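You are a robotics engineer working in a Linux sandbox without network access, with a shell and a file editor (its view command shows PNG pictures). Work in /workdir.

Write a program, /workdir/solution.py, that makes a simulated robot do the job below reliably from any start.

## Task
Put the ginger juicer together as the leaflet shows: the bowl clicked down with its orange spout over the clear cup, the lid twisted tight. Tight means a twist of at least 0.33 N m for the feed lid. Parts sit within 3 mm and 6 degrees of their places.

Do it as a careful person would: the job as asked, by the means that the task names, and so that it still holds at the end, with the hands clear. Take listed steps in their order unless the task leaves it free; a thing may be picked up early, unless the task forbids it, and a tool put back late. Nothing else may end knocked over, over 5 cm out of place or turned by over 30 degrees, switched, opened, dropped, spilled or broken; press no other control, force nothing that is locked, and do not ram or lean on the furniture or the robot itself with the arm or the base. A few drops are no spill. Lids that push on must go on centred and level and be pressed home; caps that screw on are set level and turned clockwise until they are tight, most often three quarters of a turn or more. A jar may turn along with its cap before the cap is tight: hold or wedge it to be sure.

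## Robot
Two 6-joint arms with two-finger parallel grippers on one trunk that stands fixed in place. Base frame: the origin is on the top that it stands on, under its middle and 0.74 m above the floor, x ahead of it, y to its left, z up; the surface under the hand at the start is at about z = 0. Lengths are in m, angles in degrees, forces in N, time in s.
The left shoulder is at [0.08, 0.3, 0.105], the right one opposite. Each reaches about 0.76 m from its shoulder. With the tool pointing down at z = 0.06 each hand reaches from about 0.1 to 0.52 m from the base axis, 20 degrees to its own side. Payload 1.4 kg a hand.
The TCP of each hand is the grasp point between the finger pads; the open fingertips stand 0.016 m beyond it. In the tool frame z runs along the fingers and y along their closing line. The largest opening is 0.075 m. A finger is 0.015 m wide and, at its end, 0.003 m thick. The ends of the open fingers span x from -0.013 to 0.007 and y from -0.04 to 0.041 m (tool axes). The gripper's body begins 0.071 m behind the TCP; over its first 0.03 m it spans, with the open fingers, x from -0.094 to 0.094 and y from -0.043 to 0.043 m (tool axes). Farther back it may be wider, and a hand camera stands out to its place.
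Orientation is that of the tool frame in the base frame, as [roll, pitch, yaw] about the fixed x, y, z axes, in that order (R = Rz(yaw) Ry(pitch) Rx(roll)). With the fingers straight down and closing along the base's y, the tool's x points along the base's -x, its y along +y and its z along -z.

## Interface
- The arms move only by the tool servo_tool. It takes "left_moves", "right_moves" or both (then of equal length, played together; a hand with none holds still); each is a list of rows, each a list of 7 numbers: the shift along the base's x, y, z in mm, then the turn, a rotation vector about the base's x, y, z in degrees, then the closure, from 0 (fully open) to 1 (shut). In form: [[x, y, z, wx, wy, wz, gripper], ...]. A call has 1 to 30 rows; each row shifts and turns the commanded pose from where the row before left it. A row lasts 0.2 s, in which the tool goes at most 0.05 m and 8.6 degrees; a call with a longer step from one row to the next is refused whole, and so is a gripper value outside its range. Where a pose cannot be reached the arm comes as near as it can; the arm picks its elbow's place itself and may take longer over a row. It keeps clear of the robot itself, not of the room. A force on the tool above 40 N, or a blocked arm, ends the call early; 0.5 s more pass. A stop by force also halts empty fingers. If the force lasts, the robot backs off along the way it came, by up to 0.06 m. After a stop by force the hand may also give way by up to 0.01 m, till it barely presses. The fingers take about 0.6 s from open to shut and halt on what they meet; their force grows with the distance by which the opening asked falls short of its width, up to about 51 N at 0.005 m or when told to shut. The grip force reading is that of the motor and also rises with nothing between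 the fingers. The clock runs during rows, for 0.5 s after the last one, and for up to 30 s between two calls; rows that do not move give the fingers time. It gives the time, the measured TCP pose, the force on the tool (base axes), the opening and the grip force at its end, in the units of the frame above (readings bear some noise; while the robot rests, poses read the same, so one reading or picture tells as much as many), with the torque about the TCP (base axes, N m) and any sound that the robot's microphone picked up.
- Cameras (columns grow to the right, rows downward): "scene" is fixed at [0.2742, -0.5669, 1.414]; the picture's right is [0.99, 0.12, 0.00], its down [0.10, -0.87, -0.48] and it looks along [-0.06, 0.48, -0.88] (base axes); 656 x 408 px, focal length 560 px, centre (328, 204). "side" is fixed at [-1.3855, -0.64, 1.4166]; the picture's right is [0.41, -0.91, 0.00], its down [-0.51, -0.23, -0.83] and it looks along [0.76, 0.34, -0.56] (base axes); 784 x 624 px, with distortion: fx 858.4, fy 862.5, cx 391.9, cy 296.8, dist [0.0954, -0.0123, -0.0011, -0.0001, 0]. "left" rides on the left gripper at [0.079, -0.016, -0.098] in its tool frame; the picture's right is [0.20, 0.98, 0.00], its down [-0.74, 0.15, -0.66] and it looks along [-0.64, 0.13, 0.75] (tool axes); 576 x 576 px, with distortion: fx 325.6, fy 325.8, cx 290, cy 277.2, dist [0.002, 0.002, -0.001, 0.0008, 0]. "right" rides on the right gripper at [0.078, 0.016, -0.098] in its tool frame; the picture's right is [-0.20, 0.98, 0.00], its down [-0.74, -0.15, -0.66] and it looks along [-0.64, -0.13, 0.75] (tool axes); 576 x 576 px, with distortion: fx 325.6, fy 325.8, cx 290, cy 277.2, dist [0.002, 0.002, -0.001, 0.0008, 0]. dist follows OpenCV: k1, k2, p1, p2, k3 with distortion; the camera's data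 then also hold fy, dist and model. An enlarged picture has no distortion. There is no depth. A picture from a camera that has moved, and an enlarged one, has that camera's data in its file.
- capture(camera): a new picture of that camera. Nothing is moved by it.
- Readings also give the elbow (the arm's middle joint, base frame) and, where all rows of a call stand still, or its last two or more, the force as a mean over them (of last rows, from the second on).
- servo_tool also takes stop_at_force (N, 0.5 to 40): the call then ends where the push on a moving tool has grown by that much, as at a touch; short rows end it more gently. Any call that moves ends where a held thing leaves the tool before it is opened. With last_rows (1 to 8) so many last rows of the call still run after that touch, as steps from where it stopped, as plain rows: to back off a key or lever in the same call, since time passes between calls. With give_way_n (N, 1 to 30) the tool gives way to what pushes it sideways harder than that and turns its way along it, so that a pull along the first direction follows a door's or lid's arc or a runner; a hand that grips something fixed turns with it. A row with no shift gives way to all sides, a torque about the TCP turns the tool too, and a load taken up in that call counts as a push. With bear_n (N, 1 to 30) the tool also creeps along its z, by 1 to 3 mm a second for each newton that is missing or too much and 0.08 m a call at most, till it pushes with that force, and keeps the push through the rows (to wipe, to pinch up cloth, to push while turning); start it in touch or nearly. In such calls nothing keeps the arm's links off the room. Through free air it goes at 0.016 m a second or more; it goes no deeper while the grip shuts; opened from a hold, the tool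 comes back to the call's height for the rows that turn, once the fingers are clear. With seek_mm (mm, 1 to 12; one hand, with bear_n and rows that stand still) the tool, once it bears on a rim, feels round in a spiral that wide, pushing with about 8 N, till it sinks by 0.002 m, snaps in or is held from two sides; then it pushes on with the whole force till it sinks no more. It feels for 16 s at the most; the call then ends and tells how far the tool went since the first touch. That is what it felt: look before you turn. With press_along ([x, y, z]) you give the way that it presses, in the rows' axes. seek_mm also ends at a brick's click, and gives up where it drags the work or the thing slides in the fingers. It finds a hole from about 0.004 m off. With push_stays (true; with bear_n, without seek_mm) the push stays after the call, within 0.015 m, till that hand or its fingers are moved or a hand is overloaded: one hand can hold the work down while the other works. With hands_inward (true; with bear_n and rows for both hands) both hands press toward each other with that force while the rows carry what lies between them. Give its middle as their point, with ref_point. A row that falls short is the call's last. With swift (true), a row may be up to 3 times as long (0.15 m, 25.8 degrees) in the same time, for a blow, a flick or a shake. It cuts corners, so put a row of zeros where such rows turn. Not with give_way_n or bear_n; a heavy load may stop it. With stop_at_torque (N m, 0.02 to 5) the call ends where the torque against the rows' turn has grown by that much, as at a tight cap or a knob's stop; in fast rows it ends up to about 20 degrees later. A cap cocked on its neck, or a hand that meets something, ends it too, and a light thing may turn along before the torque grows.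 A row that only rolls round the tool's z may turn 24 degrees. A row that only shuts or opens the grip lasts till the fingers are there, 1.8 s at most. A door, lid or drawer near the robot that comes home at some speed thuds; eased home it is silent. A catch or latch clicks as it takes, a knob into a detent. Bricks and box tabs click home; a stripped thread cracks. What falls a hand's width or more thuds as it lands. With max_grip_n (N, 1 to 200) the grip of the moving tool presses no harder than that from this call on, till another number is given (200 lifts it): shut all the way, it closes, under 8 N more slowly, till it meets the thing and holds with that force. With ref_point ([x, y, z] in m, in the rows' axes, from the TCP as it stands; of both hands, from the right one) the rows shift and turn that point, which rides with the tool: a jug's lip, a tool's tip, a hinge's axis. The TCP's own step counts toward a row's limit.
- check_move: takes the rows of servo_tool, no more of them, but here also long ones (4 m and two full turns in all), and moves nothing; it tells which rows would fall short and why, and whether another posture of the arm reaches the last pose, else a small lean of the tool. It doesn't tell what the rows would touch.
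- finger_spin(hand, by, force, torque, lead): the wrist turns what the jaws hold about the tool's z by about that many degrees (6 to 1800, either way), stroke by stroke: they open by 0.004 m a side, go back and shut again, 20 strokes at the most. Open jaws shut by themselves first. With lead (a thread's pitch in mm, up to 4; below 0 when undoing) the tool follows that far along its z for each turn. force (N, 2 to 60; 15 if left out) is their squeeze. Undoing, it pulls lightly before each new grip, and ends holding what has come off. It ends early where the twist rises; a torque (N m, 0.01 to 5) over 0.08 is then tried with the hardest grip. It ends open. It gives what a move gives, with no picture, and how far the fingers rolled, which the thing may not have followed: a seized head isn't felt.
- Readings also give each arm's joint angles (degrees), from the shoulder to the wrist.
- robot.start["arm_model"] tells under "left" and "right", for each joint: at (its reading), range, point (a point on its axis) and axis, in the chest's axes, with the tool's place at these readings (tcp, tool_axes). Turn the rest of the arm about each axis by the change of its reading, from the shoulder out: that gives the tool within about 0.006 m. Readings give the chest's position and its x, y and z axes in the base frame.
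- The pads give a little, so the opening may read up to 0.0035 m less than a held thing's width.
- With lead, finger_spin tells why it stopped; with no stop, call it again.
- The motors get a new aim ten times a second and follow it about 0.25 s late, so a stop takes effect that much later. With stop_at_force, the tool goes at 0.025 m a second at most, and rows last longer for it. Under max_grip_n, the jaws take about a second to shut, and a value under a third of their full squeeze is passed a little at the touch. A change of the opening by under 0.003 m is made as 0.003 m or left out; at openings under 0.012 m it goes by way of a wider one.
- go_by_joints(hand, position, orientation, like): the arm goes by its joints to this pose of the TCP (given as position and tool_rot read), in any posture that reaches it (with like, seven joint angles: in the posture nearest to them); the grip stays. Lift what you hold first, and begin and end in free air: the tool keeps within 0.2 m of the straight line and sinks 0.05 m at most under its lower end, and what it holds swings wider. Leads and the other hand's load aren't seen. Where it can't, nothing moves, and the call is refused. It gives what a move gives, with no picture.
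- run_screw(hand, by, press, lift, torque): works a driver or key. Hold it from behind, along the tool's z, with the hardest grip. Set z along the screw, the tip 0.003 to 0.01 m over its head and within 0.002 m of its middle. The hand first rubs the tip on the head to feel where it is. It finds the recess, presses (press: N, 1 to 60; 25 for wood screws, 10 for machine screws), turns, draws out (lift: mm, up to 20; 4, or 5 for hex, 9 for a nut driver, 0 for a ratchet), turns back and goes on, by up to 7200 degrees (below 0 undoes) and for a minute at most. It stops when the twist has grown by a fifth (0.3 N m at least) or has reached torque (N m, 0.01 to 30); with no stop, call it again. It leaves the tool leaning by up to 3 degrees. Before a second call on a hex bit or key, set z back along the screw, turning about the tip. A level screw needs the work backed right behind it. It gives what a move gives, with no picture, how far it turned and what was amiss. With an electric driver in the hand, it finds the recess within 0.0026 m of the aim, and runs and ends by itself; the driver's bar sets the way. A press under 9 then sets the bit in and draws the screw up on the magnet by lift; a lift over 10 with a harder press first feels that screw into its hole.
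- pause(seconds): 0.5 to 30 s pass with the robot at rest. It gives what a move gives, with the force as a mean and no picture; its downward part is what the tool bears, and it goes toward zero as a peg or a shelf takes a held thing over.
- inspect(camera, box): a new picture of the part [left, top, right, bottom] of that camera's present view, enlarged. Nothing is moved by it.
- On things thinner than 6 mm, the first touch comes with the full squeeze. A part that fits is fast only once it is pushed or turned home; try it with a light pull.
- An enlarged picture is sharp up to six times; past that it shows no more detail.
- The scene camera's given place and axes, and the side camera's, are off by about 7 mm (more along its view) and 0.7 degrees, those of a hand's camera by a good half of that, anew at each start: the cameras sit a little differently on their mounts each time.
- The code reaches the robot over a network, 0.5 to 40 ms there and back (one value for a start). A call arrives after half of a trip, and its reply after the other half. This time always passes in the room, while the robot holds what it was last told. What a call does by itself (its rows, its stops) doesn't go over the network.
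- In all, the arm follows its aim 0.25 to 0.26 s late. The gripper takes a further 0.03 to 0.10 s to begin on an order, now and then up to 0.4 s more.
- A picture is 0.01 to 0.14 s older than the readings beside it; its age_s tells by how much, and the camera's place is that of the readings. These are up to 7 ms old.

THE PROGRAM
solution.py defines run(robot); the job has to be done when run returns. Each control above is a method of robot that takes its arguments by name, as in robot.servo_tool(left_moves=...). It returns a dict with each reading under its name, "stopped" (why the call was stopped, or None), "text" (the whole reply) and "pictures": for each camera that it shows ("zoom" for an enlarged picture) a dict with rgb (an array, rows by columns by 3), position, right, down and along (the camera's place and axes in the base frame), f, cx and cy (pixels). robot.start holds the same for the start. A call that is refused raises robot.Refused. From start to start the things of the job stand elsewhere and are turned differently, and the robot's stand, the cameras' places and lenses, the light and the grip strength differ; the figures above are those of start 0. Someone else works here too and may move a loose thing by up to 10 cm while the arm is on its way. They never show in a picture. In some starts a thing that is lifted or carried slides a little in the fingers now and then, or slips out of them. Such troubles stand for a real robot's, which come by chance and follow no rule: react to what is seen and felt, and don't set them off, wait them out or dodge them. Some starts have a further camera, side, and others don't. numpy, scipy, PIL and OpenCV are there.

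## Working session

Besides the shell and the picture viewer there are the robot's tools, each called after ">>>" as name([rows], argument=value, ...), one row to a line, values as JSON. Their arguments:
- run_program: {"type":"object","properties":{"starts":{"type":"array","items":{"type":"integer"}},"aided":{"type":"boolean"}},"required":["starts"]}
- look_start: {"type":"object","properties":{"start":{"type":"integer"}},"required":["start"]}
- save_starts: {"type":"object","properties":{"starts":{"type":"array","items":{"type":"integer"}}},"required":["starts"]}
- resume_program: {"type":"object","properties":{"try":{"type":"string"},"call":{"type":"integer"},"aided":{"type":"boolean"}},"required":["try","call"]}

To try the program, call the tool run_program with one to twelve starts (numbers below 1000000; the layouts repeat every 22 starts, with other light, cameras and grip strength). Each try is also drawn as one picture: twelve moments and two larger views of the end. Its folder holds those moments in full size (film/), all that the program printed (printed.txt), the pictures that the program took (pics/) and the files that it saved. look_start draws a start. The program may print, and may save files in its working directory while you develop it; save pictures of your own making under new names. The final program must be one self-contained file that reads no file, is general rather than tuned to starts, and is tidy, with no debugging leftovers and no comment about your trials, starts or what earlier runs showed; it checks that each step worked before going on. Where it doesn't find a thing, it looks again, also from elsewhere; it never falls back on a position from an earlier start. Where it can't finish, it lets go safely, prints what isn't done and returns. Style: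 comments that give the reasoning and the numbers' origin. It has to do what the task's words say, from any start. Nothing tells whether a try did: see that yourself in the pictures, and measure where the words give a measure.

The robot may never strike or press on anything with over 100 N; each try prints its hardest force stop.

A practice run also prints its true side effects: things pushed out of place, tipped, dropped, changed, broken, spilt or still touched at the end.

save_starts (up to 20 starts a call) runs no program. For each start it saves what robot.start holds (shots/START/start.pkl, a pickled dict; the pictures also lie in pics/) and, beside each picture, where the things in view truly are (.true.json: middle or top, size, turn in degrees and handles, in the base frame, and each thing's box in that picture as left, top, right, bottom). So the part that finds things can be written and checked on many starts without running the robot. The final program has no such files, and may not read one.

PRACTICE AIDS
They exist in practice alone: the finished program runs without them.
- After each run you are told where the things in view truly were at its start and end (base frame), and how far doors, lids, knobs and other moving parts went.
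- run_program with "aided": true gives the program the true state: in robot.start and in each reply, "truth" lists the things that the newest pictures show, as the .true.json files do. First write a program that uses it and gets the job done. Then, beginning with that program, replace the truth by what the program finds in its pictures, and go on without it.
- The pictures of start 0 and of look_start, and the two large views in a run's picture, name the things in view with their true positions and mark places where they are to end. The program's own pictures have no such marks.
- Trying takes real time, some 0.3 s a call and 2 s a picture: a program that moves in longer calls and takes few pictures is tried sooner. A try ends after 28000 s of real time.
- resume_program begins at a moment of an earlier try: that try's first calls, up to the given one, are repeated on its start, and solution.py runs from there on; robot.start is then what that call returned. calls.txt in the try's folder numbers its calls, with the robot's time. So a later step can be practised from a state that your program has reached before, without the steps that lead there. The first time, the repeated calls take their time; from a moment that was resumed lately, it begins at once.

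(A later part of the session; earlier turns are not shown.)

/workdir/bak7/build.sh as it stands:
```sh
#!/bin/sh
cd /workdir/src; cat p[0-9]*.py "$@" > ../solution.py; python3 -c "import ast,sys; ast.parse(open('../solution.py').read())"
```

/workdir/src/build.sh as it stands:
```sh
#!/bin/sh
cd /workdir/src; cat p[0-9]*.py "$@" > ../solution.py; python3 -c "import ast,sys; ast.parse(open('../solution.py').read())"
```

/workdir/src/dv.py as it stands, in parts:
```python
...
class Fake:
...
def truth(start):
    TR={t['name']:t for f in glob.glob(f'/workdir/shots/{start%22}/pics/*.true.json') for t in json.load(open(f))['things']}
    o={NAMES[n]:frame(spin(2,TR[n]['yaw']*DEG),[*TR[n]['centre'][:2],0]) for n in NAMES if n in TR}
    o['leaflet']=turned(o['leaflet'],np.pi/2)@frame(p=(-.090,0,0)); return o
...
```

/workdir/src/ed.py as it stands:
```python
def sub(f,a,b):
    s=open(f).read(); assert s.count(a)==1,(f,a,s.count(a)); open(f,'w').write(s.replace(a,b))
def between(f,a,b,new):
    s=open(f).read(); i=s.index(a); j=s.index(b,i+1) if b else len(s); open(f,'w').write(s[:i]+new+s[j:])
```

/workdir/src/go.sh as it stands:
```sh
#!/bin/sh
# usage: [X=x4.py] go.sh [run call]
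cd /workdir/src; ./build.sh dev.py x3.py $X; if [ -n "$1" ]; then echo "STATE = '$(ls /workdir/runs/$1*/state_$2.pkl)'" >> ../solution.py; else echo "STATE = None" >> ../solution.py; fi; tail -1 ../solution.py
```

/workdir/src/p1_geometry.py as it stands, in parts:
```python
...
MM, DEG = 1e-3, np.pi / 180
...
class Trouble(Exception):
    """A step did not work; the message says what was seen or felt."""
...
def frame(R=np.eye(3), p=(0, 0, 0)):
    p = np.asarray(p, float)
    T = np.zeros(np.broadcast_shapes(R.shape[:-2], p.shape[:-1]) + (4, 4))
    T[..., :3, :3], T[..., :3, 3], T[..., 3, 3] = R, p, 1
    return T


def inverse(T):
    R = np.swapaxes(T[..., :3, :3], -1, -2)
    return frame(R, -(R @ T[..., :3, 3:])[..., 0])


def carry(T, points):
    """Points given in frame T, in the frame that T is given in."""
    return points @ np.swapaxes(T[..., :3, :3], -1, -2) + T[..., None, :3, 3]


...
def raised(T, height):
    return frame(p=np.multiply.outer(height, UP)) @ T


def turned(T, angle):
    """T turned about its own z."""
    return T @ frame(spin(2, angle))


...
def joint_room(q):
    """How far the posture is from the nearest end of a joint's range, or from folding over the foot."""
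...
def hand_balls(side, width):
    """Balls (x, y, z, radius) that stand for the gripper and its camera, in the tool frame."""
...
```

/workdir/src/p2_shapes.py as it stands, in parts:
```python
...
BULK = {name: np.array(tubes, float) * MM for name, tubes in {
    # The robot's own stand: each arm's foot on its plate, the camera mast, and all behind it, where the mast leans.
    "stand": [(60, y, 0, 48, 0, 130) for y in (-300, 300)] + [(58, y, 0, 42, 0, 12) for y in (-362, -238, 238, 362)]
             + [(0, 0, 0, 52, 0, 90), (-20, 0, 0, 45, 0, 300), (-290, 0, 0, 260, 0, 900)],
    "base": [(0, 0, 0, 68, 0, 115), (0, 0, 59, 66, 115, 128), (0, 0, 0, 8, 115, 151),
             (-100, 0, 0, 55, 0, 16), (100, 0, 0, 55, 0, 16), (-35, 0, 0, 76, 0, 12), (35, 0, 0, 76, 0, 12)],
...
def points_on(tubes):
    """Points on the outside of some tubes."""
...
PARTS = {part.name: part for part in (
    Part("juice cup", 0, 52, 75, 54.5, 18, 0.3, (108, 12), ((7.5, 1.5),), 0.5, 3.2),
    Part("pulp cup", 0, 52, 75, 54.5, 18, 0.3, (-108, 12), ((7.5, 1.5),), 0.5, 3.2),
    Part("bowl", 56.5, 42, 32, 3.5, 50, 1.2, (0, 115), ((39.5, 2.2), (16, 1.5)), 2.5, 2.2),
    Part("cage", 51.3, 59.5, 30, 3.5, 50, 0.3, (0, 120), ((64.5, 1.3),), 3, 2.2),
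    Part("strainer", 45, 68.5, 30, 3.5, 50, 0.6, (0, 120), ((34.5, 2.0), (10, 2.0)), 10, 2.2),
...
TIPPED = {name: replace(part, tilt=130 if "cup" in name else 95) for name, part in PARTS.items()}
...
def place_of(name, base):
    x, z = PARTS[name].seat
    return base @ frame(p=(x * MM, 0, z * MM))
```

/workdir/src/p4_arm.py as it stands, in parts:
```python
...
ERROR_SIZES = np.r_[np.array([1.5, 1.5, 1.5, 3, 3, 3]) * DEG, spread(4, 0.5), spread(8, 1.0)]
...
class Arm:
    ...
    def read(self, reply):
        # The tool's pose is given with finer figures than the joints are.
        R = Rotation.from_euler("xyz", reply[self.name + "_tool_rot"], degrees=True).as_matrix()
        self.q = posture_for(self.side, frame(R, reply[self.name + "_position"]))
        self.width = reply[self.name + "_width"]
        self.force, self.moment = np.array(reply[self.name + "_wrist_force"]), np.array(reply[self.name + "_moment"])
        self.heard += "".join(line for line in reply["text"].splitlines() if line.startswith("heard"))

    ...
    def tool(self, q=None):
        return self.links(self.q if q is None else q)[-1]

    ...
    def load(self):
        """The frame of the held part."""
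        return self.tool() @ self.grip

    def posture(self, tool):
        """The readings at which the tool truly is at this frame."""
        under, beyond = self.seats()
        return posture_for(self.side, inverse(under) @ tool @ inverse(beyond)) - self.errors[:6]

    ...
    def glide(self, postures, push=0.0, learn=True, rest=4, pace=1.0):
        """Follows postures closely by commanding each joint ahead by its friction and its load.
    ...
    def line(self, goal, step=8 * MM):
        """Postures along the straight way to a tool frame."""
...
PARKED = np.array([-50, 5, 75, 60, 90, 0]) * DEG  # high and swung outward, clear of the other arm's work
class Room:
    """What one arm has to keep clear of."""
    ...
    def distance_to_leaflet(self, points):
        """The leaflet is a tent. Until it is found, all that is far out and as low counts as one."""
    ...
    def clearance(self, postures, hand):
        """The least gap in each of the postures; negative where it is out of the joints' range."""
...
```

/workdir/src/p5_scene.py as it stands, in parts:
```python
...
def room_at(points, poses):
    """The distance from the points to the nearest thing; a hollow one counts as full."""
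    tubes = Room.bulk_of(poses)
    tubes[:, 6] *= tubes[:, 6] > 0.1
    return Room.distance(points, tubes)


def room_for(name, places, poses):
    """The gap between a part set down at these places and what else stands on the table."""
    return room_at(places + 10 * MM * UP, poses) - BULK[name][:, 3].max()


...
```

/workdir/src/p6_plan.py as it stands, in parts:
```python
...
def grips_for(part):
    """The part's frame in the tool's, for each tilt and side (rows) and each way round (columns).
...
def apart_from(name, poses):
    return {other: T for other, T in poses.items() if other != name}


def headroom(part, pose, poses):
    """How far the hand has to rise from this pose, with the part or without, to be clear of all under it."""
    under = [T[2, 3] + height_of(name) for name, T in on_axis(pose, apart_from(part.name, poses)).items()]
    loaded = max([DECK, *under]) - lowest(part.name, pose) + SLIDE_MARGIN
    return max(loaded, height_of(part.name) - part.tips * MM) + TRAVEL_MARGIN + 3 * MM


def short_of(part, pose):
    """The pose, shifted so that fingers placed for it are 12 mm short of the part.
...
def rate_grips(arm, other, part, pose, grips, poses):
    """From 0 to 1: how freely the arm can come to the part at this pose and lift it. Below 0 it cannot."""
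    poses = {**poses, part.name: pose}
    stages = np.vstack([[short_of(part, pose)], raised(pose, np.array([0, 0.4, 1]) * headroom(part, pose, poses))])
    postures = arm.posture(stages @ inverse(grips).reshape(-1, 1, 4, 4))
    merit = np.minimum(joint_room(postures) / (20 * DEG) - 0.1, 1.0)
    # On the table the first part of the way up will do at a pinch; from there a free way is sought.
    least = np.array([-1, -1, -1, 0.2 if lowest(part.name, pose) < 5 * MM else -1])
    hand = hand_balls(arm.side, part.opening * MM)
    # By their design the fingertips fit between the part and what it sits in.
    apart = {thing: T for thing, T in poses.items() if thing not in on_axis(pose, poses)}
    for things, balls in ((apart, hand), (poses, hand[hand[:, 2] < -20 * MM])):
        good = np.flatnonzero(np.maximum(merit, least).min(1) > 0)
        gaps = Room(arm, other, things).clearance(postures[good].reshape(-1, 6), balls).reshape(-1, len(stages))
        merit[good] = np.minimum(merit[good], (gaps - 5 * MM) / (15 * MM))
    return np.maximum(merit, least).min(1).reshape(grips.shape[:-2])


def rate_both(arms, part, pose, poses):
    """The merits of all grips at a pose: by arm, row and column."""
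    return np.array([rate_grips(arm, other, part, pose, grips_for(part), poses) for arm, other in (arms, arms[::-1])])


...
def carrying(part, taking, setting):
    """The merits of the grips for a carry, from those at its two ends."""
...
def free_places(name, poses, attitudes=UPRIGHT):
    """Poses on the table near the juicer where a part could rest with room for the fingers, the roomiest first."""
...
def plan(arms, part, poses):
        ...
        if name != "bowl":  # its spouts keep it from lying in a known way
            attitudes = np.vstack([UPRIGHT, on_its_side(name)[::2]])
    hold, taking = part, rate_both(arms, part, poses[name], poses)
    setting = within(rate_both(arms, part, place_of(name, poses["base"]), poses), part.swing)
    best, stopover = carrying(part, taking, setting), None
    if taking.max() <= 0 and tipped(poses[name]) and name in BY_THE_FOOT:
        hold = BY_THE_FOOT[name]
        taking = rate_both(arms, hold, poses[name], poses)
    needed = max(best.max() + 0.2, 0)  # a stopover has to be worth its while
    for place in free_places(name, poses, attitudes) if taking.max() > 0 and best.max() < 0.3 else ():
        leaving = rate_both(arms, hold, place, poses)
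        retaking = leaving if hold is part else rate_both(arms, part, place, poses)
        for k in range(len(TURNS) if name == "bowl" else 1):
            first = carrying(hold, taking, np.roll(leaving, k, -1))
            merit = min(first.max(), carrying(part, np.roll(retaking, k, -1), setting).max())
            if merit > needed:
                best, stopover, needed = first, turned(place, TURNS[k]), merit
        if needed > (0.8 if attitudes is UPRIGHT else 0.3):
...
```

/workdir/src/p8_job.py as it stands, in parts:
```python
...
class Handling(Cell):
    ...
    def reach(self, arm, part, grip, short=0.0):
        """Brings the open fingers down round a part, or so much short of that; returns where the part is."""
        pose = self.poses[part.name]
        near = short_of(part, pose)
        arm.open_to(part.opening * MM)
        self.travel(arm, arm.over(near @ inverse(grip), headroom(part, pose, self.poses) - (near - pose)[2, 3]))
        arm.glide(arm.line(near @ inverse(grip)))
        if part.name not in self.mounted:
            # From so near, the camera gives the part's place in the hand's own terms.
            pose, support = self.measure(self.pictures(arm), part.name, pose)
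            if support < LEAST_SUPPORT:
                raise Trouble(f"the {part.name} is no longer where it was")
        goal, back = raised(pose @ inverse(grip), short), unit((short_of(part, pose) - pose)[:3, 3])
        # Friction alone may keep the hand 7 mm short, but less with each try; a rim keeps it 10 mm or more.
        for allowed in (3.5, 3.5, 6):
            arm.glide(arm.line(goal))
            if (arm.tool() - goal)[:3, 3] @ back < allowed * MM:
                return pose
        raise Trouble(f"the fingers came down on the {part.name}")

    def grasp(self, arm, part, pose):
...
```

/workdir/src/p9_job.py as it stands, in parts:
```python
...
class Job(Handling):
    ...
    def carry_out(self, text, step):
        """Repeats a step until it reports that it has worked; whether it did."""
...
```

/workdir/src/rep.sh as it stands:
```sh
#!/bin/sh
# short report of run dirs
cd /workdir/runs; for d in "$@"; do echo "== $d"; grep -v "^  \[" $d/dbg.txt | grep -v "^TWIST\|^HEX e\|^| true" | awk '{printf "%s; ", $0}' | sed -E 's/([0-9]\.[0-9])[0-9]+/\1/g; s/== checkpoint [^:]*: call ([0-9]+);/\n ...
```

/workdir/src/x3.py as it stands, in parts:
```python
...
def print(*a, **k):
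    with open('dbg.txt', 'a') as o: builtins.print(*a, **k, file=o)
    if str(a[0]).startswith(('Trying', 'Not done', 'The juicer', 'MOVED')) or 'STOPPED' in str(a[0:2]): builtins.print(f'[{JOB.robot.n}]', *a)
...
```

```bash
cd /workdir/runs/046_start127; grep -n "pusher" dbg.txt | tail -16 | cut -c1-200; awk '/^--- 578 /,/^--- 588 /' log.txt | grep "MISS\|_wrist_force\|_width\|^---\|_position" | cut -c1-140; ls fit_05[78]*
```

```text
167:  [578] recheck pusher (-189.6,-103.0,-0.6) lean(-0.0,0.2) yaw 90.7 sup 0.70/1.0 moved 4.6mm 0.2d  | true[578] (-187,-102,0..83) tilt 0 yaw -179
168:  [584] reach pusher (-188.5,-103.7,1.5) lean(-0.2,-0.4) yaw 90.7 sup 0.69/0.8 moved 2.0mm 0.4d  | true[584] (-187,-102,0..83) tilt 0 yaw -179
169:Trying to set the pusher in its place: the fingers missed the pusher: they are 46 mm apart.
170:MOVED:   [600] find pusher in 3 views: (-190.3,-104.5,-0.0) lean(-0.0,0.0) yaw 90.3 | true[600] (-188,-102,0..83) tilt 0 yaw -178
171:PLAN pusher left 60 None
172:  [609] recheck pusher (-189.7,-104.3,-0.7) lean(-0.1,0.2) yaw 90.3 sup 0.66/1.0 moved 1.0mm 0.2d  | true[609] (-188,-102,0..83) tilt 0 yaw -178
173:  [615] reach pusher (-189.5,-103.7,1.6) lean(-0.1,-0.3) yaw 90.3 sup 0.70/0.8 moved 1.7mm 0.3d  | true[615] (-188,-102,0..83) tilt 0 yaw -178
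174:  [620] watch pusher (-185.9,-106.9,131.3) lean(-1.1,0.8) yaw 90.4 sup 0.66/0.5 moved 3.7mm 1.4d  | true[620] (-186,-103,129..213) tilt 1 yaw -173
175:  [627] watch pusher (0.3,1.1,301.6) lean(-0.0,0.2) yaw 160.2 sup 0.74/0.8 moved 0.5mm 0.2d  | true[627] (-1,1,299..383) tilt 1 yaw -103
176:  [631] watch pusher (-1.8,2.3,286.6) lean(1.2,-0.7) yaw 160.3 sup 0.65/1.5 moved 2.1mm 1.0d base:0.54/0.1 bowl:0.17/0.7 cage:0.40/0.9 lid:0.68/1.0 | true[631] (-1,2,285..370) tilt 1 yaw -103
177:  [636] watch pusher (-1.0,0.1,272.7) lean(0.4,-0.0) yaw 160.1 sup 0.44/1.5 moved 1.2mm 0.3d base:0.56/0.2 bowl:0.15/0.7 cage:0.40/1.0 lid:0.68/1.1 | true[636] (-1,0,273..356) tilt 0 yaw -103
178:GATE pusher 0 0.3
179:  [644] sits pusher (-0.6,0.7,216.5) lean(-0.1,-0.3) yaw 160.0 sup 0.84/2.0 moved 0.9mm 0.3d base:0.56/0.1 bowl:0.16/0.7 cage:0.41/1.0 lid:0.62/1.0 | true[644] (-1,0,216..299) tilt 0 yaw -103
180:  [644] sits pusher (-0.7,0.7,216.5) lean(-0.1,-0.3) yaw 160.2 sup 0.85/2.0 moved 2.5mm 0.2d base:0.56/0.1 bowl:0.16/0.7 cage:0.41/1.0 lid:0.62/1.0 | true[644] (-1,0,216..299) tilt 0 yaw -103
181:SITS pusher 0.888770274116892 -0.030501588353382125 0.2850043286575268 0.8448435222861957
182:== checkpoint set the pusher in its place cpu 137: call 644
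--- 578 capture camera=left by call<picture<pictures<look_again
--- 579 servo_tool left_moves=6 max_grip_n=12 by call<play<play<open_to
left_position: [0.1437, 0.095, 0.1428]
left_wrist_force: [0.4, 0.6, 0.8]
left_width: 0.057
right_position: [0.3101, -0.607, 0.2553]
right_wrist_force: [1.2, -1.0, -0.9]
right_width: 0.0555
--- 580 servo_tool left_moves=5 max_grip_n=12 by call<play<play<glide
left_position: [0.1534, 0.0674, 0.1886]
left_wrist_force: [2.5, 1.1, 3.5]
left_width: 0.057
right_position: [0.3101, -0.607, 0.2554]
right_wrist_force: [1.1, -1.3, 0.6]
right_width: 0.0555
=== MISS left None [-0.25 -0.26 -0.26  2.39  0.1  -0.96] mm [-3.    5.71 -2.29] lead [-0.2  -0.59 -1.53 -0.09 -0.4  -0.32  0.52  1.28  0.55 
--- 581 servo_tool left_moves=6 max_grip_n=12 by call<play<play<glide
left_position: [0.1554, 0.061, 0.1971]
left_wrist_force: [3.8, -0.6, 3.0]
left_width: 0.057
right_position: [0.3101, -0.607, 0.2554]
right_wrist_force: [0.9, -1.0, 0.7]
right_width: 0.0555
=== MISS left None [ 0.11 -0.12 -0.28  1.08  0.24 -0.31] mm [-1.62  2.03 -0.34] lead [-0.2  -0.59 -1.53 -0.09 -0.4  -0.32  0.52  1.28  0.55 
--- 582 servo_tool left_moves=18 max_grip_n=12 by call<play<play<glide
left_position: [0.1547, 0.0595, 0.093]
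left_wrist_force: [0.9, 1.0, 3.8]
left_width: 0.057
right_position: [0.31, -0.6069, 0.2556]
right_wrist_force: [1.3, -1.3, -0.5]
right_width: 0.0555
=== MISS left None [ 0.23  1.11 -0.6   1.44  0.33 -0.23] mm [-1.3   1.32 -4.08] lead [-0.2  -0.59 -1.44 -0.33 -0.4  -0.29  0.52  1.28  0.76 
--- 583 pause seconds=0.5 by call<settle<pictures<reach
left_position: [0.1547, 0.0595, 0.0929]
left_wrist_force: [0.9, 0.6, 3.4]
left_width: 0.057
right_position: [0.3099, -0.6069, 0.2556]
right_wrist_force: [1.5, -1.1, -1.0]
right_width: 0.0555
--- 584 capture camera=left by call<picture<pictures<reach
--- 585 servo_tool left_moves=8 max_grip_n=12 by call<play<play<glide
left_position: [0.1549, 0.059, 0.0645]
left_wrist_force: [1.1, 1.3, 3.9]
left_width: 0.057
right_position: [0.3099, -0.6069, 0.2557]
right_wrist_force: [1.6, -2.0, -0.5]
right_width: 0.0555
=== MISS left None [ 0.06  0.64 -0.05  0.99  0.18 -0.06] mm [-1.79  2.32 -4.63] lead [-0.2  -0.69 -1.43 -0.58 -0.4  -0.29  0.52  1.06  0.78 
--- 586 servo_tool left_moves=9 max_grip_n=40 by call<play<play<shut
left_position: [0.1553, 0.0586, 0.0645]
left_wrist_force: [-1.2, 2.0, 2.6]
left_width: 0.0462
right_position: [0.3098, -0.6069, 0.2558]
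right_wrist_force: [1.7, 0.0, 0.1]
right_width: 0.0555
--- 587 servo_tool left_moves=6 max_grip_n=40 by call<play<play<glide
left_position: [0.1551, 0.0587, 0.0648]
left_wrist_force: [-0.7, 0.6, -2.1]
left_width: 0.0462
right_position: [0.3096, -0.6071, 0.2559]
right_wrist_force: [0.2, -1.2, -0.1]
right_width: 0.0555
=== MISS left pusher [-0.01 -0.17  0.07 -0.02 -0.04  0.01] mm [-0.22  0.12  0.31] lead [-0.2  -0.69 -1.43 -0.58 -0.4  -0.29  0.52  1.06  0.7
--- 588 servo_tool left_moves=6 max_grip_n=40 by call<play<play<open_to
fit_0578.jpg
fit_0584.jpg
```

```bash
cd /workdir/src; cat > /tmp/e.py <<'EOF'
from ed import *
sub('p8_job.py', '''        # Friction alone may keep the hand 7 mm short, but less with each try; a rim keeps it 10 mm or more.
        for allowed in (3.5, 3.5, 6):
            arm.glide(arm.line(goal))
            if (arm.tool() - goal)[:3, 3] @ back < allowed * MM:
                return pose
        raise Trouble(f"the fingers came down on the {part.name}")
''', '''        # Friction may leave the hand 7 mm off, but less with each try; a rim keeps it 10 mm short or more.
        for allowed in (2.8, 3.5, 6):
            arm.glide(arm.line(goal))
            if abs((arm.tool() - goal)[:3, 3] @ back) < allowed * MM:
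                return pose
        raise Trouble(f"the fingers do not get round the {part.name}")
''')
EOF
PYTHONPATH=. python3 /tmp/e.py; ./go.sh; cd ../runs; grep -h "sits auger" 046*/dbg.txt | grep -o "sup [0-9.]*" | tr '\n' ' '; ../src/rep.sh 046_start126; python3 - <<'EOF'
import glob,re,numpy as np
Z=[];LE=[]
for d in sorted(glob.glob('04[4-6]*')):
    L=open(d+'/log.txt').read().splitlines()
    last=None
    for l in L:
        if l.startswith('=== MISS'): last=l
        if l.startswith('--- ') and '<shut' in l and last and ' None ' in last:
            Z.append([float(x) for x in re.search(r'mm \[(.*?)\]',last).group(1).split()])
            LE.append([float(x) for x in re.search(r'lead \[(.*?)\]',last).group(1).split()])
Z=np.array(Z); print(len(Z),Z.mean(0),Z.std(0),np.percentile(Z[:,2],[1,5,25,50,75,95,99])); LE=np.array(LE); np.set_printoptions(precision=2,suppress=True); print(LE.mean(0),LE.std(0))
EOF
```

```text
STATE = None
sup 0.42 sup 0.42 sup 0.45 sup 0.46 sup 0.41 sup 0.40 sup 0.49 sup 0.49 sup 0.39 sup 0.39 sup 0.40 sup 0.39 == 046_start126
[75] juice cup right 50; G1 1.0; S 0.6 0.1 0.2 0.6; [122] pulp cup left 50; Trying to set the pulp cup in its place: the left arm was stopped: stopped in row 16 (left hand): the held thing left the tool; the commanded pose is now the measured one.; MOVED:   [156] find pulp cup in 3 views: (-153.8,-128.3,24.0) lean(53.0,-21.6) yaw 75.0 | true[156] (-116,-144,-11..65) tilt 88 yaw 159; pulp cup right 120 [ 0.0 -0.1]; pulp cup left 65; G1 0.3; S 0.7 -0.2 1.9 0.5; [232] bowl left 30; G0 -2.4; G1 -1.2; S 0.3 1.0 0.2 0.4; [286] PUSH 15  PUSH 24 [ 0.6  0.8 25. ] heard: snap; [298] cage right 50; G1 1.6; S 1.0 0.2 0.0 0.6; [350] strainer right 45; G0 -0.3; G0 -0.8; S 0.4 -0.4 0.6 0.4; [398] auger right 50; G1 2.1; HEX 21.0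 10.7; S 0.8 0.0 0.1 0.4; [456] lid right 50; G0 1.2; S 0.8 0.5 0.1 0.6; [498] S 0.3 -0.1 0.0 0.5; [545] pusher right 60; G1 0.8; S 0.5 -0.0 0.2 0.7; [594] [598] The juicer is put together.; 

194 [-0.10623711  0.07005155  0.14242268] [1.29214828 1.18786237 2.14013845] [-5.031  -3.7    -1.0725  0.245   1.53    3.2835  4.3209]
[-0.48 -0.96 -1.03 -0.83 -0.81 -0.59  0.3   0.68  0.81  0.93  0.65  0.52] [0.22 0.34 0.34 0.32 0.21 0.24 0.19 0.37 0.39 0.26 0.22 0.25]
```

```bash
cd /workdir/src; cat dry2.py | head -60; sed -n 1,40p dv.py | cut -c1-200
```

```text
"""kinematic dry run of the whole job with the truth for eyes"""
from dv import *
import solution as S, builtins
st=pickle.load(open('../shots/0/start.pkl','rb'))
S.print=lambda *a,**k: LOG.append(' '.join(map(str,a))) if str(a[0]).startswith(('TROUBLE','Trying')) else None
def glide(self,postures,**k):
    self.q=np.array(postures[-1]); self.command=self.q.copy(); COUNT[0]+=1
    if k.get('push',0)>20: self.heard+='snap'
    self.moment=np.array([0,0,(COUNT[1]>20)*.8]); COUNT[1]+=k.get('push',0)==3
Arm.glide=glide; Arm.play=lambda s,c,*a,**k: glide(s,c) if len(c) else None
def open_to(s,w): s.width=w; s.closure=1-w/FULL_WIDTH
def shut(s,f): s.width=PARTS[s.held].width*MM; s.closure=1
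Arm.open_to=open_to; Arm.shut=shut
Job.settle=lambda s:None; Job.picture=lambda s,*a:None
class One(dict):
    def __missing__(s,k): return 1.0
S.fit=lambda views,poses,loose,*a,**k: Fit(poses,One(),One(),{})
S.scan=lambda v,n,p,m,b: np.ones(len(m))
Job.meet_hexagon=lambda s,arm,t:t
_po=Job.post_observer
def po(s,arm,part,target,tools):
    r=_po(s,arm,part,target,tools)
    if r is None: OUT.append('NO OBSERVER'); return r
    o=s.other(arm); mouth=raised(target,part.gates[0][0]*MM); way=(o.camera()-mouth)[:3,3]
    ring=BULK[part.name][:,3].max()*spin(2,TURNS[::3])[:,:,0]; pts=np.vstack([carry(mouth,ring+z*UP) for z in (-.04,0,.04)])
    own=unit((arm.camera()-target)[:2,3])
    OUT.append(f"{part.name[:4]} {arm.name[0]} d{length(way):.2f} e{np.arcsin(unit(way)[2])/DEG:.0f} a{np.arccos(unit(way[:2])@own)/DEG:.0f} s{s.in_sight(o,o.q[None],pts).mean():.1f}")
    return r
Job.post_observer=po
_r=Room.route
def rr(s,goal,rng):
    try: return _r(s,goal,rng)
    except NoWay:
        builtins.print("NOWAY",[sys._getframe(i).f_code.co_name for i in range(1,5)],s.arm.name,s.arm.held,s.arm.q/DEG,goal/DEG,s.arm.tool(np.array([s.arm.q,goal]))[:,:3,3],s.clearance(np.array([s.arm.q,goal]),s.arm.hand())); raise
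Room.route=rr
seed=int(sys.argv[1])
for s in map(int,sys.argv[2:]) if sys.argv[2:] else range(20):
    job=Job(Fake(st)); LOG=[]; OUT=[]; COUNT=[0,0]; t=time.time(); rng=np.random.default_rng(seed*100+s); job.rng=rng
    for a in job.arms: a.q=PARKED.copy(); a.errors=rng.normal(size=18)*ERROR_SIZES*.7
    job.poses=truth(s); job.survey=lambda:True
    steps=list(job.steps())
    while steps and job.carry_out(*steps[0]): steps.pop(0)
    left=[t for t,_ in steps]
    builtins.print(s,'LEFT',left,f'{time.time()-t:.0f}s',' | '.join(OUT)); [builtins.print('    ',l) for l in LOG]; sys.stdout.flush()
import sys,pickle,time,glob,json; sys.path.insert(0,'/workdir')
from solution import *
from builtins import print
np.set_printoptions(precision=3, suppress=True, linewidth=220)
class Fake:
    Refused=KeyboardInterrupt
    def __init__(s,start): s.start=start
def dots(im,uv,c=(255,0,255),r=6):
    for p in uv: cv2.circle(im,(int(p[0]*8),int(p[1]*8)),r,c,-1,cv2.LINE_AA,3)
def draw(v,poses,names=None,step=0.004,mask=True):
    im=np.ascontiguousarray(v.image[...,::-1].clip(0,255).astype(np.uint8))
    if mask: im[cv2.morphologyEx(v.free,cv2.MORPH_GRADIENT,np.ones((2,2),np.uint8))>0]=(255,128,0)
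    for n in names or poses:
        P,*_=outline(n,poses,v.camera,step); uv=v.project(carry(inverse(v.camera)@poses[n],P)); dots(im,uv[v.shows(uv)])
    return im
def sheet(ims,cols,path='/tmp/a.png',size=None):
    if size: ims=[cv2.resize(i,(size,size*i.shape[0]//i.shape[1]),interpolation=cv2.INTER_AREA) for i in ims]
    ims=list(ims)
    while len(ims)%cols: ims.append(np.zeros_like(ims[0]))
    cv2.imwrite(path,np.vstack([np.hstack(ims[i:i+cols]) for i in range(0,len(ims),cols)]))
NAMES={'pulp cup':'pulp cup','juice cup':'juice cup','wiper cage':'cage','cone strainer':'strainer','juicer auger':'auger','juicer pusher':'pusher','juicer bowl':'bowl','feed lid':'lid','juicer base':
def truth(start):
    TR={t['name']:t for f in glob.glob(f'/workdir/shots/{start%22}/pics/*.true.json') for t in json.load(open(f))['things']}
    o={NAMES[n]:frame(spin(2,TR[n]['yaw']*DEG),[*TR[n]['centre'][:2],0]) for n in NAMES if n in TR}
    o['leaflet']=turned(o['leaflet'],np.pi/2)@frame(p=(-.090,0,0)); return o
class Sim:
    """kinematic stand-in for the robot"""
    def __init__(s,start):
        s.start=start; s.T={h:frame(Rotation.from_euler('xyz',start[h+'_tool_rot'],degrees=True).as_matrix(),start[h+'_position']) for h in ('left','right')}
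        s.w={h:.075 for h in s.T}; s.calls=0; s.rows=0; s.pics=0
    def servo_tool(s,left_moves=None,right_moves=None,**k):
        s.calls+=1
        for h,m in (('left',left_moves),('right',right_moves)):
            for r in m or ():
                r=np.array(r); assert length(r[:3])<50 and length(r[3:6])<8.6,r; s.rows+=1
                s.T[h]=frame(Rotation.from_rotvec(r[3:6]*DEG).as_matrix()@s.T[h][:3,:3],s.T[h][:3,3]+r[:3]*MM); s.w[h]=.075*(1-r[6])
        o={'stopped':None,'text':''}
        for h in s.T: o.update({h+'_position':s.T[h][:3,3],h+'_tool_rot':Rotation.from_matrix(s.T[h][:3,:3]).as_euler('xyz',degrees=True),h+'_width':s.w[h]})
        return o
    def capture(s,camera): s.pics+=1; return s.start
```

```bash
cd /workdir/src; ./build.sh; python3 - <<'EOF'
s=open('dry.py').read()
head=s[:s.index('seed=int')]
body='''
T=[truth(s) for s in range(20)]
def gap(n,poses):
    pts=carry(poses[n],points_on(BULK[n])); g=room_at(pts,apart_from(n,poses)).min()
    return min(g,(Room(None,None,poses).distance_to_leaflet(pts)).min())
if sys.argv[1]=='gaps':
    for n in PARTS: builtins.print(n,np.sort([gap(n,t)/MM for t in T if n in t]).round()[:8])
    sys.exit()
def synth(rng):
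    while True:
        b=T[rng.integers(20)]; P={k:b[k] for k in ('base','leaflet')}; ok=True
        for n in sorted(PARTS,key=lambda n:-BULK[n][:,3].max()):
            for _ in range(200):
                t=T[rng.integers(20)]
                if n not in t: continue
                p=t[n].copy(); p[1,3]+=(P['base']-t['base'])[1,3]; p[:2,3]+=rng.normal(size=2)*.02
                P[n]=turned(p,rng.normal()*.5)
                if gap(n,P)>15*MM and abs(p[1,3])<.47 and p[0,3]>.03: break
            else: ok=False
        if not ok: continue
        n=list(PARTS)[rng.integers(8)]
        for _ in range(50):
            a=rng.uniform(0,7); Q=dict(P); Q[n]=frame(p=np.array([np.cos(a),np.sin(a),0])*rng.uniform(.05,.1))@P[n]
            if gap(n,Q)>10*MM and abs(Q[n][1,3])<.48 and .03<Q[n][0,3]<.53: return Q,n
for s in range(int(sys.argv[1]),int(sys.argv[2])):
    job=Job(Fake(st)); LOG=[]; OUT=[]; COUNT=[0,0]; t=time.time(); rng=np.random.default_rng(s); job.rng=rng
    for a in job.arms: a.q=PARKED.copy(); a.errors=rng.normal(size=18)*ERROR_SIZES*.7
    job.poses,moved=synth(rng); P0=dict(job.poses); job.survey=lambda:True
    def seek(name,area,fallen=False): job.poses[name]=job.lost[name]
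    job.seek=seek
    steps=list(job.steps())
    while steps and job.carry_out(*steps[0]): steps.pop(0)
    left=[t for t,_ in steps]
    builtins.print(s,'LEFT',left[:1],f'{time.time()-t:.0f}s','NOOBS'*('NO OBSERVER' in OUT),len(LOG),LOG[-1:]); 
    if left: builtins.print('   moved',moved,{n:(p[:2,3].round(3).tolist()) for n,p in P0.items()}); pickle.dump(P0,open(f'/tmp/synth{s}.pkl','wb'))
    sys.stdout.flush()
'''
open('dry3.py','w').write(head+body)
EOF
python3 dry3.py gaps; export OMP_NUM_THREADS=1 OPENBLAS_NUM_THREADS=1; (timeout 540 python3 dry3.py 0 60 > /tmp/dA.txt 2>&1 &); timeout 540 python3 dry3.py 100 160 > /tmp/dB.txt 2>&1; cat /tmp/dA.txt /tmp/dB.txt | grep -c LEFT; cat /tmp/dA.txt /tmp/dB.txt | grep -v "LEFT \[\] [0-9]*s  0 \[\]" | cut -c1-420
```

```text
juice cup [21. 23. 27. 31. 32. 33. 37. 39.]
pulp cup [ 9. 23. 32. 32. 34. 39. 40. 40.]
bowl [10. 21. 33. 34. 35. 35. 35. 35.]
cage [12. 22. 24. 31. 33. 40. 44. 44.]
strainer [ 8. 21. 40. 41. 43. 44. 45. 45.]
auger [23. 23. 23. 24. 25. 25. 25. 25.]
lid [27. 29. 37. 42. 45. 46. 47. 53.]
pusher [27. 36. 38. 41. 41. 42. 45. 47.]
62
14 LEFT ['set the juice cup in its place'] 30s  10 ['Trying to set the juice cup in its place: no grip is free for the juice cup.']
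   moved strainer {'base': [0.33, 0.145], 'leaflet': [0.529, 0.145], 'lid': [0.515, -0.211], 'bowl': [0.424, 0.389], 'cage': [0.273, 0.456], 'strainer': [0.219, -0.111], 'auger': [0.474, 0.079], 'juice cup': [0.162, 0.347], 'pulp cup': [0.133, 0.038], 'pusher': [0.208, 0.025]}
25 LEFT [] 12s NOOBS 0 []
103 LEFT ['set the juice cup in its place'] 39s  10 ['Trying to set the juice cup in its place: no grip is free for the juice cup.']
   moved strainer {'base': [0.33, 0.145], 'leaflet': [0.529, 0.145], 'lid': [0.415, -0.169], 'bowl': [0.407, 0.371], 'cage': [0.19, 0.427], 'strainer': [0.285, -0.11], 'auger': [0.457, 0.126], 'juice cup': [0.153, 0.308], 'pulp cup': [0.137, 0.034], 'pusher': [0.133, 0.186]}
116 LEFT [] 34s  1 ['Trying to set the juice cup in its place: no free way for the left arm.']
```

```bash
cd /workdir/src; cat > t30.py <<'EOF'
from dv import *
st=pickle.load(open('../shots/0/start.pkl','rb'))
job=Job(Fake(st))
for a in job.arms: a.q=PARKED.copy()
for s in (14,103):
    P=pickle.load(open(f'/tmp/synth{s}.pkl','rb')); n='juice cup'
    for label,poses in (('all',P),('alone',{k:P[k] for k in ('base','leaflet',n)})):
        for part in (PARTS[n],TIPPED[n]):
            m=rate_both(job.arms,part,P[n],poses); print(s,label,part.tilt,[ (round(x.max(),2),np.unravel_index(x.argmax(),x.shape)[0]*5,(x>0).sum()) for x in m])
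P=truth(17); P={k:P[k] for k in ('base','leaflet')}
for n in ('juice cup','cage','pusher'):
  print(n)
  for x in np.arange(.26,.0,-.025):
    print(f'{x:.3f}',' '.join(('%5.1f'%rate_both(job.arms,PARTS[n],frame(p=(x,y,0)),P).max()) if room_for(n,np.array([[x,y,0]]),P)[0]>.01 else '    .' for y in np.arange(.5,.0,-.025)))
EOF
time python3 t30.py
```

```text
14 all 70 [(np.float64(0.2), np.int64(0), np.int64(10)), (np.float64(-0.02), np.int64(50), np.int64(0))]
14 all 130 [(np.float64(0.2), np.int64(0), np.int64(10)), (np.float64(-0.0), np.int64(110), np.int64(0))]
14 alone 70 [(np.float64(0.2), np.int64(0), np.int64(10)), (np.float64(-0.02), np.int64(50), np.int64(0))]
14 alone 130 [(np.float64(0.2), np.int64(0), np.int64(10)), (np.float64(-0.0), np.int64(110), np.int64(0))]
103 all 70 [(np.float64(0.12), np.int64(5), np.int64(2)), (np.float64(-0.15), np.int64(70), np.int64(0))]
103 all 130 [(np.float64(0.12), np.int64(5), np.int64(2)), (np.float64(-0.01), np.int64(75), np.int64(0))]
103 alone 70 [(np.float64(0.12), np.int64(5), np.int64(2)), (np.float64(-0.15), np.int64(70), np.int64(0))]
103 alone 130 [(np.float64(0.12), np.int64(5), np.int64(2)), (np.float64(-0.01), np.int64(75), np.int64(0))]
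juice cup
0.260   1.0   1.0   1.0   0.9   0.8   0.8   0.7   0.7     .     .     .     .     .     .     .     .     .     .     .     .
0.235   1.0   1.0   0.9   0.8   0.7   0.6   0.5   0.5   0.8   0.8   0.7     .     .     .     .     .     .     .     .   1.0
0.210   1.0   0.9   0.7   0.6   0.5   0.3   0.3   0.3   0.2   0.5   0.6   1.0   1.0   1.0   1.0   1.0   1.0   1.0   1.0   1.0
0.185   0.9   0.8   0.6   0.4   0.3   0.2   0.2   0.2   0.2   0.2   1.0   0.9   1.0   1.0   1.0   1.0   1.0   1.0   1.0   1.0
0.160   0.8   0.7   0.5   0.3   0.2   0.2   0.2   0.2   0.2   0.2   0.7   1.0   1.0   1.0   1.0   1.0   1.0   1.0   1.0   1.0
0.135   0.8   0.6   0.3   0.2   0.2     .     .     .     .     .     .     .   1.0   1.0   1.0   1.0   1.0   1.0   1.0   1.0
0.110   0.7   0.5   0.2   0.2     .     .     .     .     .     .     .     .     .   1.0   1.0   1.0   1.0   1.0   1.0   1.0
0.085   0.7   0.5   0.2     .     .     .     .     .     .     .     .     .     .     .   1.0   1.0   1.0   1.0   1.0     .
0.060   0.7   0.4   0.2     .     .     .     .     .     .     .     .     .     .     .   1.0   1.0   0.8   0.8     .     .
0.035   0.7   0.4   0.3     .     .     .     .     .     .     .     .     .     .     .   1.0   0.8   0.5     .     .     .
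0.010   0.7   0.5   0.3     .     .     .     .     .     .     .     .     .     .     .   0.9   0.5   0.6     .     .     .
cage
0.260   1.0   1.0   1.0   1.0   1.0   0.9   0.9     .     .     .     .     .     .     .     .     .     .     .     .     .
0.235   1.0   1.0   1.0   0.9   0.8   0.8   0.7   0.6     .     .     .     .     .     .     .     .     .     .     .     .
0.210   1.0   1.0   0.9   0.8   0.7   0.5   0.4   0.4   0.5   0.6     .     .     .     .     .     .     .     .     .   1.0
0.185   1.0   0.9   0.8   0.6   0.4   0.3   0.3   0.4   0.5   0.6   0.8   0.9   1.0   1.0   1.0   1.0   1.0   1.0   1.0   1.0
0.160   1.0   0.8   0.6   0.4   0.3     .     .     .     .     .     .     .   1.0   1.0   1.0   1.0   1.0   1.0   1.0   1.0
0.135   0.9   0.8   0.5     .     .     .     .     .     .     .     .     .     .     .   1.0   1.0   1.0   1.0   1.0   1.0
0.110   0.9   0.7     .     .     .     .     .     .     .     .     .     .     .     .     .   1.0   1.0   1.0   1.0     .
0.085   0.9   0.6     .     .     .     .     .     .     .     .     .     .     .     .     .   1.0   1.0     .     .     .
0.060   0.8   0.6     .     .     .     .     .     .     .     .     .     .     .     .     .   1.0   1.0     .     .     .
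0.035   0.9   0.6     .     .     .     .     .     .     .     .     .     .     .     .     .   1.0     .     .     .     .
0.010   0.9   0.7     .     .     .     .     .     .     .     .     .     .     .     .     .   1.0     .     .     .     .
pusher
0.260   1.0   1.0   1.0   1.0   0.8   0.7   0.7   1.0   1.0     .     .     .     .     .     .     .     .     .     .     .
0.235   1.0   1.0   0.9   0.8   0.6   0.5   0.6   1.0   1.0   1.0   1.0     .     .     .     .     .     .     .   1.0   1.0
0.210   1.0   0.9   0.7   0.6   0.4   0.3   0.2   0.2   0.7   0.8   1.0   1.0   1.0   1.0   1.0   1.0   1.0   1.0   1.0   1.0
0.185   1.0   0.8   0.6   0.4   0.2   0.2   0.2   0.2   0.2   0.6   1.0   1.0   1.0   1.0   1.0   1.0   1.0   1.0   1.0   1.0
0.160   0.8   0.6   0.4   0.2   0.2   0.2   0.2   0.2   0.1   0.2   0.8   1.0   1.0   1.0   1.0   1.0   1.0   1.0   1.0   1.0
0.135   0.7   0.5   0.3   0.2   0.2   0.2   0.0     .     .     .   0.3   1.0   1.0   1.0   1.0   1.0   1.0   1.0   1.0   1.0
0.110   0.7   0.4   0.2   0.2     .     .     .     .     .     .     .     .     .   1.0   1.0   1.0   1.0   1.0   1.0   1.0
0.085   0.6   0.4   0.2     .     .     .     .     .     .     .     .     .     .     .   1.0   1.0   1.0   1.0   1.0   0.9
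0.060   0.6   0.4   0.2     .     .     .     .     .     .     .     .     .     .     .   1.0   1.0   1.0   0.8     .     .
0.035   0.6   0.4   0.2     .     .     .     .     .     .     .     .     .     .     .   1.0   1.0   0.6     .     .     .
0.010   0.7   0.4   0.2   0.2     .     .     .     .     .     .     .     .     .   1.0   1.0   0.8   0.6     .     .     .
real	0m56.410s
user	0m55.325s
sys	0m1.199s
```

```bash
cd /workdir/src; cat > t31.py <<'EOF'
from dv import *
st=pickle.load(open('../shots/0/start.pkl','rb'))
job=Job(Fake(st))
for s in (14,103):
    rng=np.random.default_rng(s)
    for a in job.arms: a.q=PARKED.copy(); a.errors=rng.normal(size=18)*ERROR_SIZES*.7
    P=pickle.load(open(f'/tmp/synth{s}.pkl','rb')); n='juice cup'; part=PARTS[n]
    taking=rate_both(job.arms,part,P[n],P); setting=rate_both(job.arms,part,place_of(n,P['base']),P)
    print(s,'taking',taking.max(-1).round(2)); print('setting',setting.max(-1).round(2))
    for pl in free_places(n,P):
        lv=rate_both(job.arms,part,pl,P)
        print(pl[:2,3],round(room_for(n,pl[None,:3,3],apart_from(n,P))[0]/MM),lv.max(-1)[0,:4].round(2),carrying(part,taking,lv).max().round(2),carrying(part,lv,setting).max().round(2))
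EOF
python3 t31.py | cut -c1-150
```

```text
14 taking [[-0.04 -0.    0.01 -0.05 -0.03 -0.13 -0.21 -0.33 -0.48 -0.76 -1.   -1.   -1.   -1.   -1.  ]
 [-1.   -1.   -1.   -1.   -1.   -1.   -1.   -1.   -1.   -1.   -0.07 -1.   -1.   -1.   -1.  ]]
setting [[-0.91 -1.   -0.7  -0.21 -0.03 -0.17 -0.33 -0.2  -0.08 -0.06 -0.32 -0.28 -0.25 -0.21 -0.04]
 [-0.94 -1.   -1.   -1.   -0.02  0.39  0.72  0.78  0.86  0.95  1.    1.    1.    0.87  0.06]]
[ 0.38  -0.115] 75 [-1. -1. -1. -1.] -0.07 1.59
[ 0.34  -0.195] 74 [-1. -1. -1. -1.] -0.07 1.59
[0.12  0.485] 67 [0.2 0.2 0.2 0.2] 0.01 -0.03
[0.2   0.325] 66 [0.11 0.2  0.2  0.2 ] 0.01 -0.03
[ 0.44  -0.055] 65 [-1. -1. -1. -1.] -0.07 1.59
[0.16  0.165] 55 [0.2 0.2 0.2 0.2] 0.01 1.35
[0.18  0.225] 52 [0.11 0.2  0.2  0.2 ] 0.01 1.33
[0.16  0.405] 40 [0.08 0.18 0.2  0.2 ] 0.01 -0.03
[ 0.12  -0.055] 37 [0.09 0.13 0.2  0.2 ] 0.01 1.42
[ 0.32  -0.075] 34 [-0.56 -0.95 -1.    0.14] -0.03 1.09
[ 0.12  -0.155] 33 [-0.59 -1.   -1.    0.02] -0.03 0.38
[ 0.32  -0.135] 31 [-1. -1. -1. -1.] -0.07 1.1
[ 0.4   -0.175] 30 [-1. -1. -1. -1.] -0.07 1.59
[0.26  0.345] 30 [0.2 0.2 0.2 0.2] 0.01 0.28
[0.2   0.105] 26 [0.2 0.2 0.2 0.2] 0.01 1.12
[0.32  0.365] 20 [0.2 0.2 0.2 0.2] 0.01 0.09
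[ 0.26  -0.195] 20 [-1. -1. -1. -1.] -0.07 1.25
103 taking [[ 0.06  0.09 -0.02 -0.05 -0.01 -0.06 -0.17 -0.25 -0.39 -0.67 -1.   -1.   -1.   -1.   -1.  ]
 [-1.   -1.   -1.   -1.   -1.   -1.   -1.   -1.   -1.   -0.27 -1.   -1.   -1.   -1.   -1.  ]]
setting [[-0.59 -0.86 -0.52 -0.06 -0.01 -0.24 -0.1  -0.03 -0.39 -0.38 -0.32 -0.28 -0.25 -0.21 -0.1 ]
 [-0.74 -1.   -1.   -0.36  0.08  0.53  0.72  0.75  0.49  0.13  0.18  0.23  0.29  0.35  0.06]]
[ 0.12  -0.095] 73 [0.2  0.06 0.2  0.2 ] 0.08 1.17
[ 0.16  -0.155] 59 [-0.31 -0.63 -1.    0.13] -0.01 0.67
[0.2   0.285] 53 [0.2 0.2 0.2 0.2] 0.12 0.14
[ 0.44  -0.035] 46 [-1. -1. -1. -1.] -0.06 1.17
[ 0.18  -0.055] 42 [0.2 0.2 0.2 0.2] 0.12 1.17
[0.3   0.485] 41 [0.2  0.2  0.2  0.25] 0.12 -0.01
[ 0.22  -0.195] 33 [-1. -1. -1. -1.] -0.06 0.88
[0.22  0.005] 31 [0.2 0.2 0.2 0.2] 0.12 1.17
[0.2   0.145] 30 [0.2 0.2 0.2 0.2] 0.12 0.65
[0.2   0.225] 30 [0.2 0.2 0.2 0.2] 0.12 0.7
[0.28  0.345] 28 [0.2  0.2  0.2  0.21] 0.12 0.25
[0.44  0.025] 28 [-0.34 -0.69 -1.    0.03] -0.01 1.17
[ 0.38  -0.055] 28 [-0.44 -0.97 -1.   -1.  ] -0.01 1.16
[0.44  0.485] 27 [ 0.1  -0.09  0.2   0.2 ] 0.08 -0.01
[0.3   0.425] 27 [0.2  0.2  0.2  0.26] 0.12 -0.01
[0.2   0.085] 24 [0.2  0.2  0.2  0.25] 0.12 1.17
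```

```bash
cd /workdir/src; cat > t32.py <<'EOF'
from dv import *
st=pickle.load(open('../shots/0/start.pkl','rb'))
m=st['arm_model']['left']; print([j['range'] for j in (m['joints'] if isinstance(m,dict) else m)])
job=Job(Fake(st)); s=14
rng=np.random.default_rng(s)
for a in job.arms: a.q=PARKED.copy(); a.errors=rng.normal(size=18)*ERROR_SIZES*.7
P=pickle.load(open(f'/tmp/synth{s}.pkl','rb')); n='juice cup'; part=PARTS[n]; pose=P[n]; arm,other=job.arms
stages=np.vstack([[short_of(part,pose)],raised(pose,np.array([0,.4,1])*headroom(part,pose,P))])
G=grips_for(part); m=rate_both(job.arms,part,pose,P)[0]
for row in range(6):
  for col in np.argsort(-m[row])[:2]:
    q=arm.posture(stages@inverse(G[row,col])); print(row*5,col,m[row,col].round(2),(q[1]/DEG).round(),(joint_room(q)/DEG).round(1),(Room(arm,other,apart_from(n,P)).clearance(q,hand_balls(1,.075))/MM).round())
EOF
python3 t32.py
```

```text
Traceback (most recent call last):
  File "/workdir/src/t32.py", line 3, in <module>
    m=st['arm_model']['left']; print([j['range'] for j in (m['joints'] if isinstance(m,dict) else m)])
                                                           ~^^^^^^^^^^
KeyError: 'joints'
```

```bash
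cd /workdir/src; sed -i "3s/.*/import re; print(re.findall(r\"'range': (\\\\[.*?\\\\])\",str(st['arm_model']['left'])))/" t32.py; python3 t32.py
```

```text
['[[-148.0, 173.0]']
0 35 -0.04 [-18. -26. 139.  75.  90.  -1.] [  3.9  13.2   1.3 -15.2] [  -12.   -31.    -9. -1000.]
0 34 -0.04 [-21. -26. 139.  75.  91.   6.] [  3.9  13.1   1.2 -15.2] [   -3.   -20.    -0. -1000.]
5 32 -0.0 [-25. -32. 141.  75.  93.  22.] [  4.5   9.8   2.  -13.8] [   22.     6.    24. -1000.]
5 2 -0.0 [-11. -32. 141.  75.  88. -24.] [  4.5   9.9   1.9 -13.8] [  -10.   -31.    -8. -1000.]
10 31 0.01 [-22. -38. 143.  75.  97.  34.] [  4.5   6.5   2.1 -13. ] [   14.     5.    17. -1000.]
10 4 -0.05 [-12. -38. 143.  76.  83. -45.] [  3.4   6.    1.  -14.1] [   10.    -1.    12. -1000.]
15 4 -0.05 [-19. -42. 144.  77.  79. -51.] [  3.4   3.6   1.1 -13.5] [    8.    -5.    12. -1000.]
15 30 -0.05 [-17. -42. 144.  77. 103.  49.] [  3.2   3.9   0.9 -13.7] [    6.    -9.    10. -1000.]
20 31 -0.03 [-10. -46. 146.  76. 106.  45.] [  1.8   1.4   1.9 -11.6] [   11.    -2.    16. -1000.]
20 3 -0.05 [-25. -47. 146.  76.  76. -46.] [  1.4   1.    1.5 -11.1] [    1.    -8.     7. -1000.]
25 31 -0.13 [ -1. -49. 147.  77. 112.  53.] [ -0.3  -0.7  -0.1 -12.2] [   10.    -5.    15. -1000.]
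25 4 -0.15 [-36. -48. 146.  79.  67. -66.] [  0.2  -0.3  -1.1 -14.8] [    5.   -12.    11. -1000.]
```

```bash
cd /workdir/src; cat > /tmp/e.py <<'EOF'
from ed import *
sub('p6_plan.py', '''    merit = np.minimum(joint_room(postures) / (20 * DEG) - 0.1, 1.0)
''', '''    merit = np.interp(joint_room(postures) / DEG, (-2, 0, 4, 22), (-1, 0, 0.1, 1))
''')
sub('p6_plan.py', '''    needed = max(best.max() + 0.2, 0)  # a stopover has to be worth its while
''', '''    needed = np.clip(3 * best.max(), 0, None) if best.max() < 0.1 else best.max() + 0.2  # a stopover has to be worth its while
''')
sub('p6_plan.py', '''    needed = np.clip(3 * best.max(), 0, None) if best.max() < 0.1 else best.max() + 0.2  # a stopover has to be worth its while
''', '''    needed = np.interp(best.max(), (0, 0.1, 0.3), (0, 0.3, 0.5))  # a stopover has to be worth its while
''')
EOF
PYTHONPATH=. python3 /tmp/e.py; ./build.sh; export OMP_NUM_THREADS=1 OPENBLAS_NUM_THREADS=1; (python3 dry3.py 14 15; timeout 520 python3 dry3.py 200 260) > /tmp/dA.txt 2>&1 &  (python3 dry3.py 103 104; timeout 520 python3 dry3.py 300 360) > /tmp/dB.txt 2>&1; wait; cat /tmp/dA.txt /tmp/dB.txt | grep -c LEFT; head -1 /tmp/dA.txt /tmp/dB.txt; cat /tmp/dA.txt /tmp/dB.txt | grep -v "LEFT \[\] [0-9]*s  0 \[\]" | cut -c1-420
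```

```text
59
==> /tmp/dA.txt <==
14 LEFT [] 20s  0 []

==> /tmp/dB.txt <==
103 LEFT [] 27s  0 []
213 LEFT ['set the juice cup in its place'] 33s  10 ['Trying to set the juice cup in its place: no free way for the left arm.']
   moved cage {'base': [0.33, 0.145], 'leaflet': [0.529, 0.145], 'lid': [0.403, -0.21], 'bowl': [0.452, 0.408], 'cage': [0.209, 0.437], 'strainer': [0.267, -0.118], 'auger': [0.469, 0.063], 'juice cup': [0.165, 0.324], 'pulp cup': [0.096, -0.045], 'pusher': [0.165, 0.231]}
321 LEFT [] 30s NOOBS 0 []
324 LEFT ['set the juice cup in its place'] 34s  10 ['Trying to set the juice cup in its place: no free way for the left arm.']
   moved cage {'base': [0.33, 0.145], 'leaflet': [0.522, 0.161], 'lid': [0.53, -0.165], 'bowl': [0.42, 0.355], 'cage': [0.233, 0.425], 'strainer': [0.199, -0.095], 'auger': [0.467, 0.042], 'juice cup': [0.168, 0.317], 'pulp cup': [0.098, -0.049], 'pusher': [0.149, 0.161]}
```

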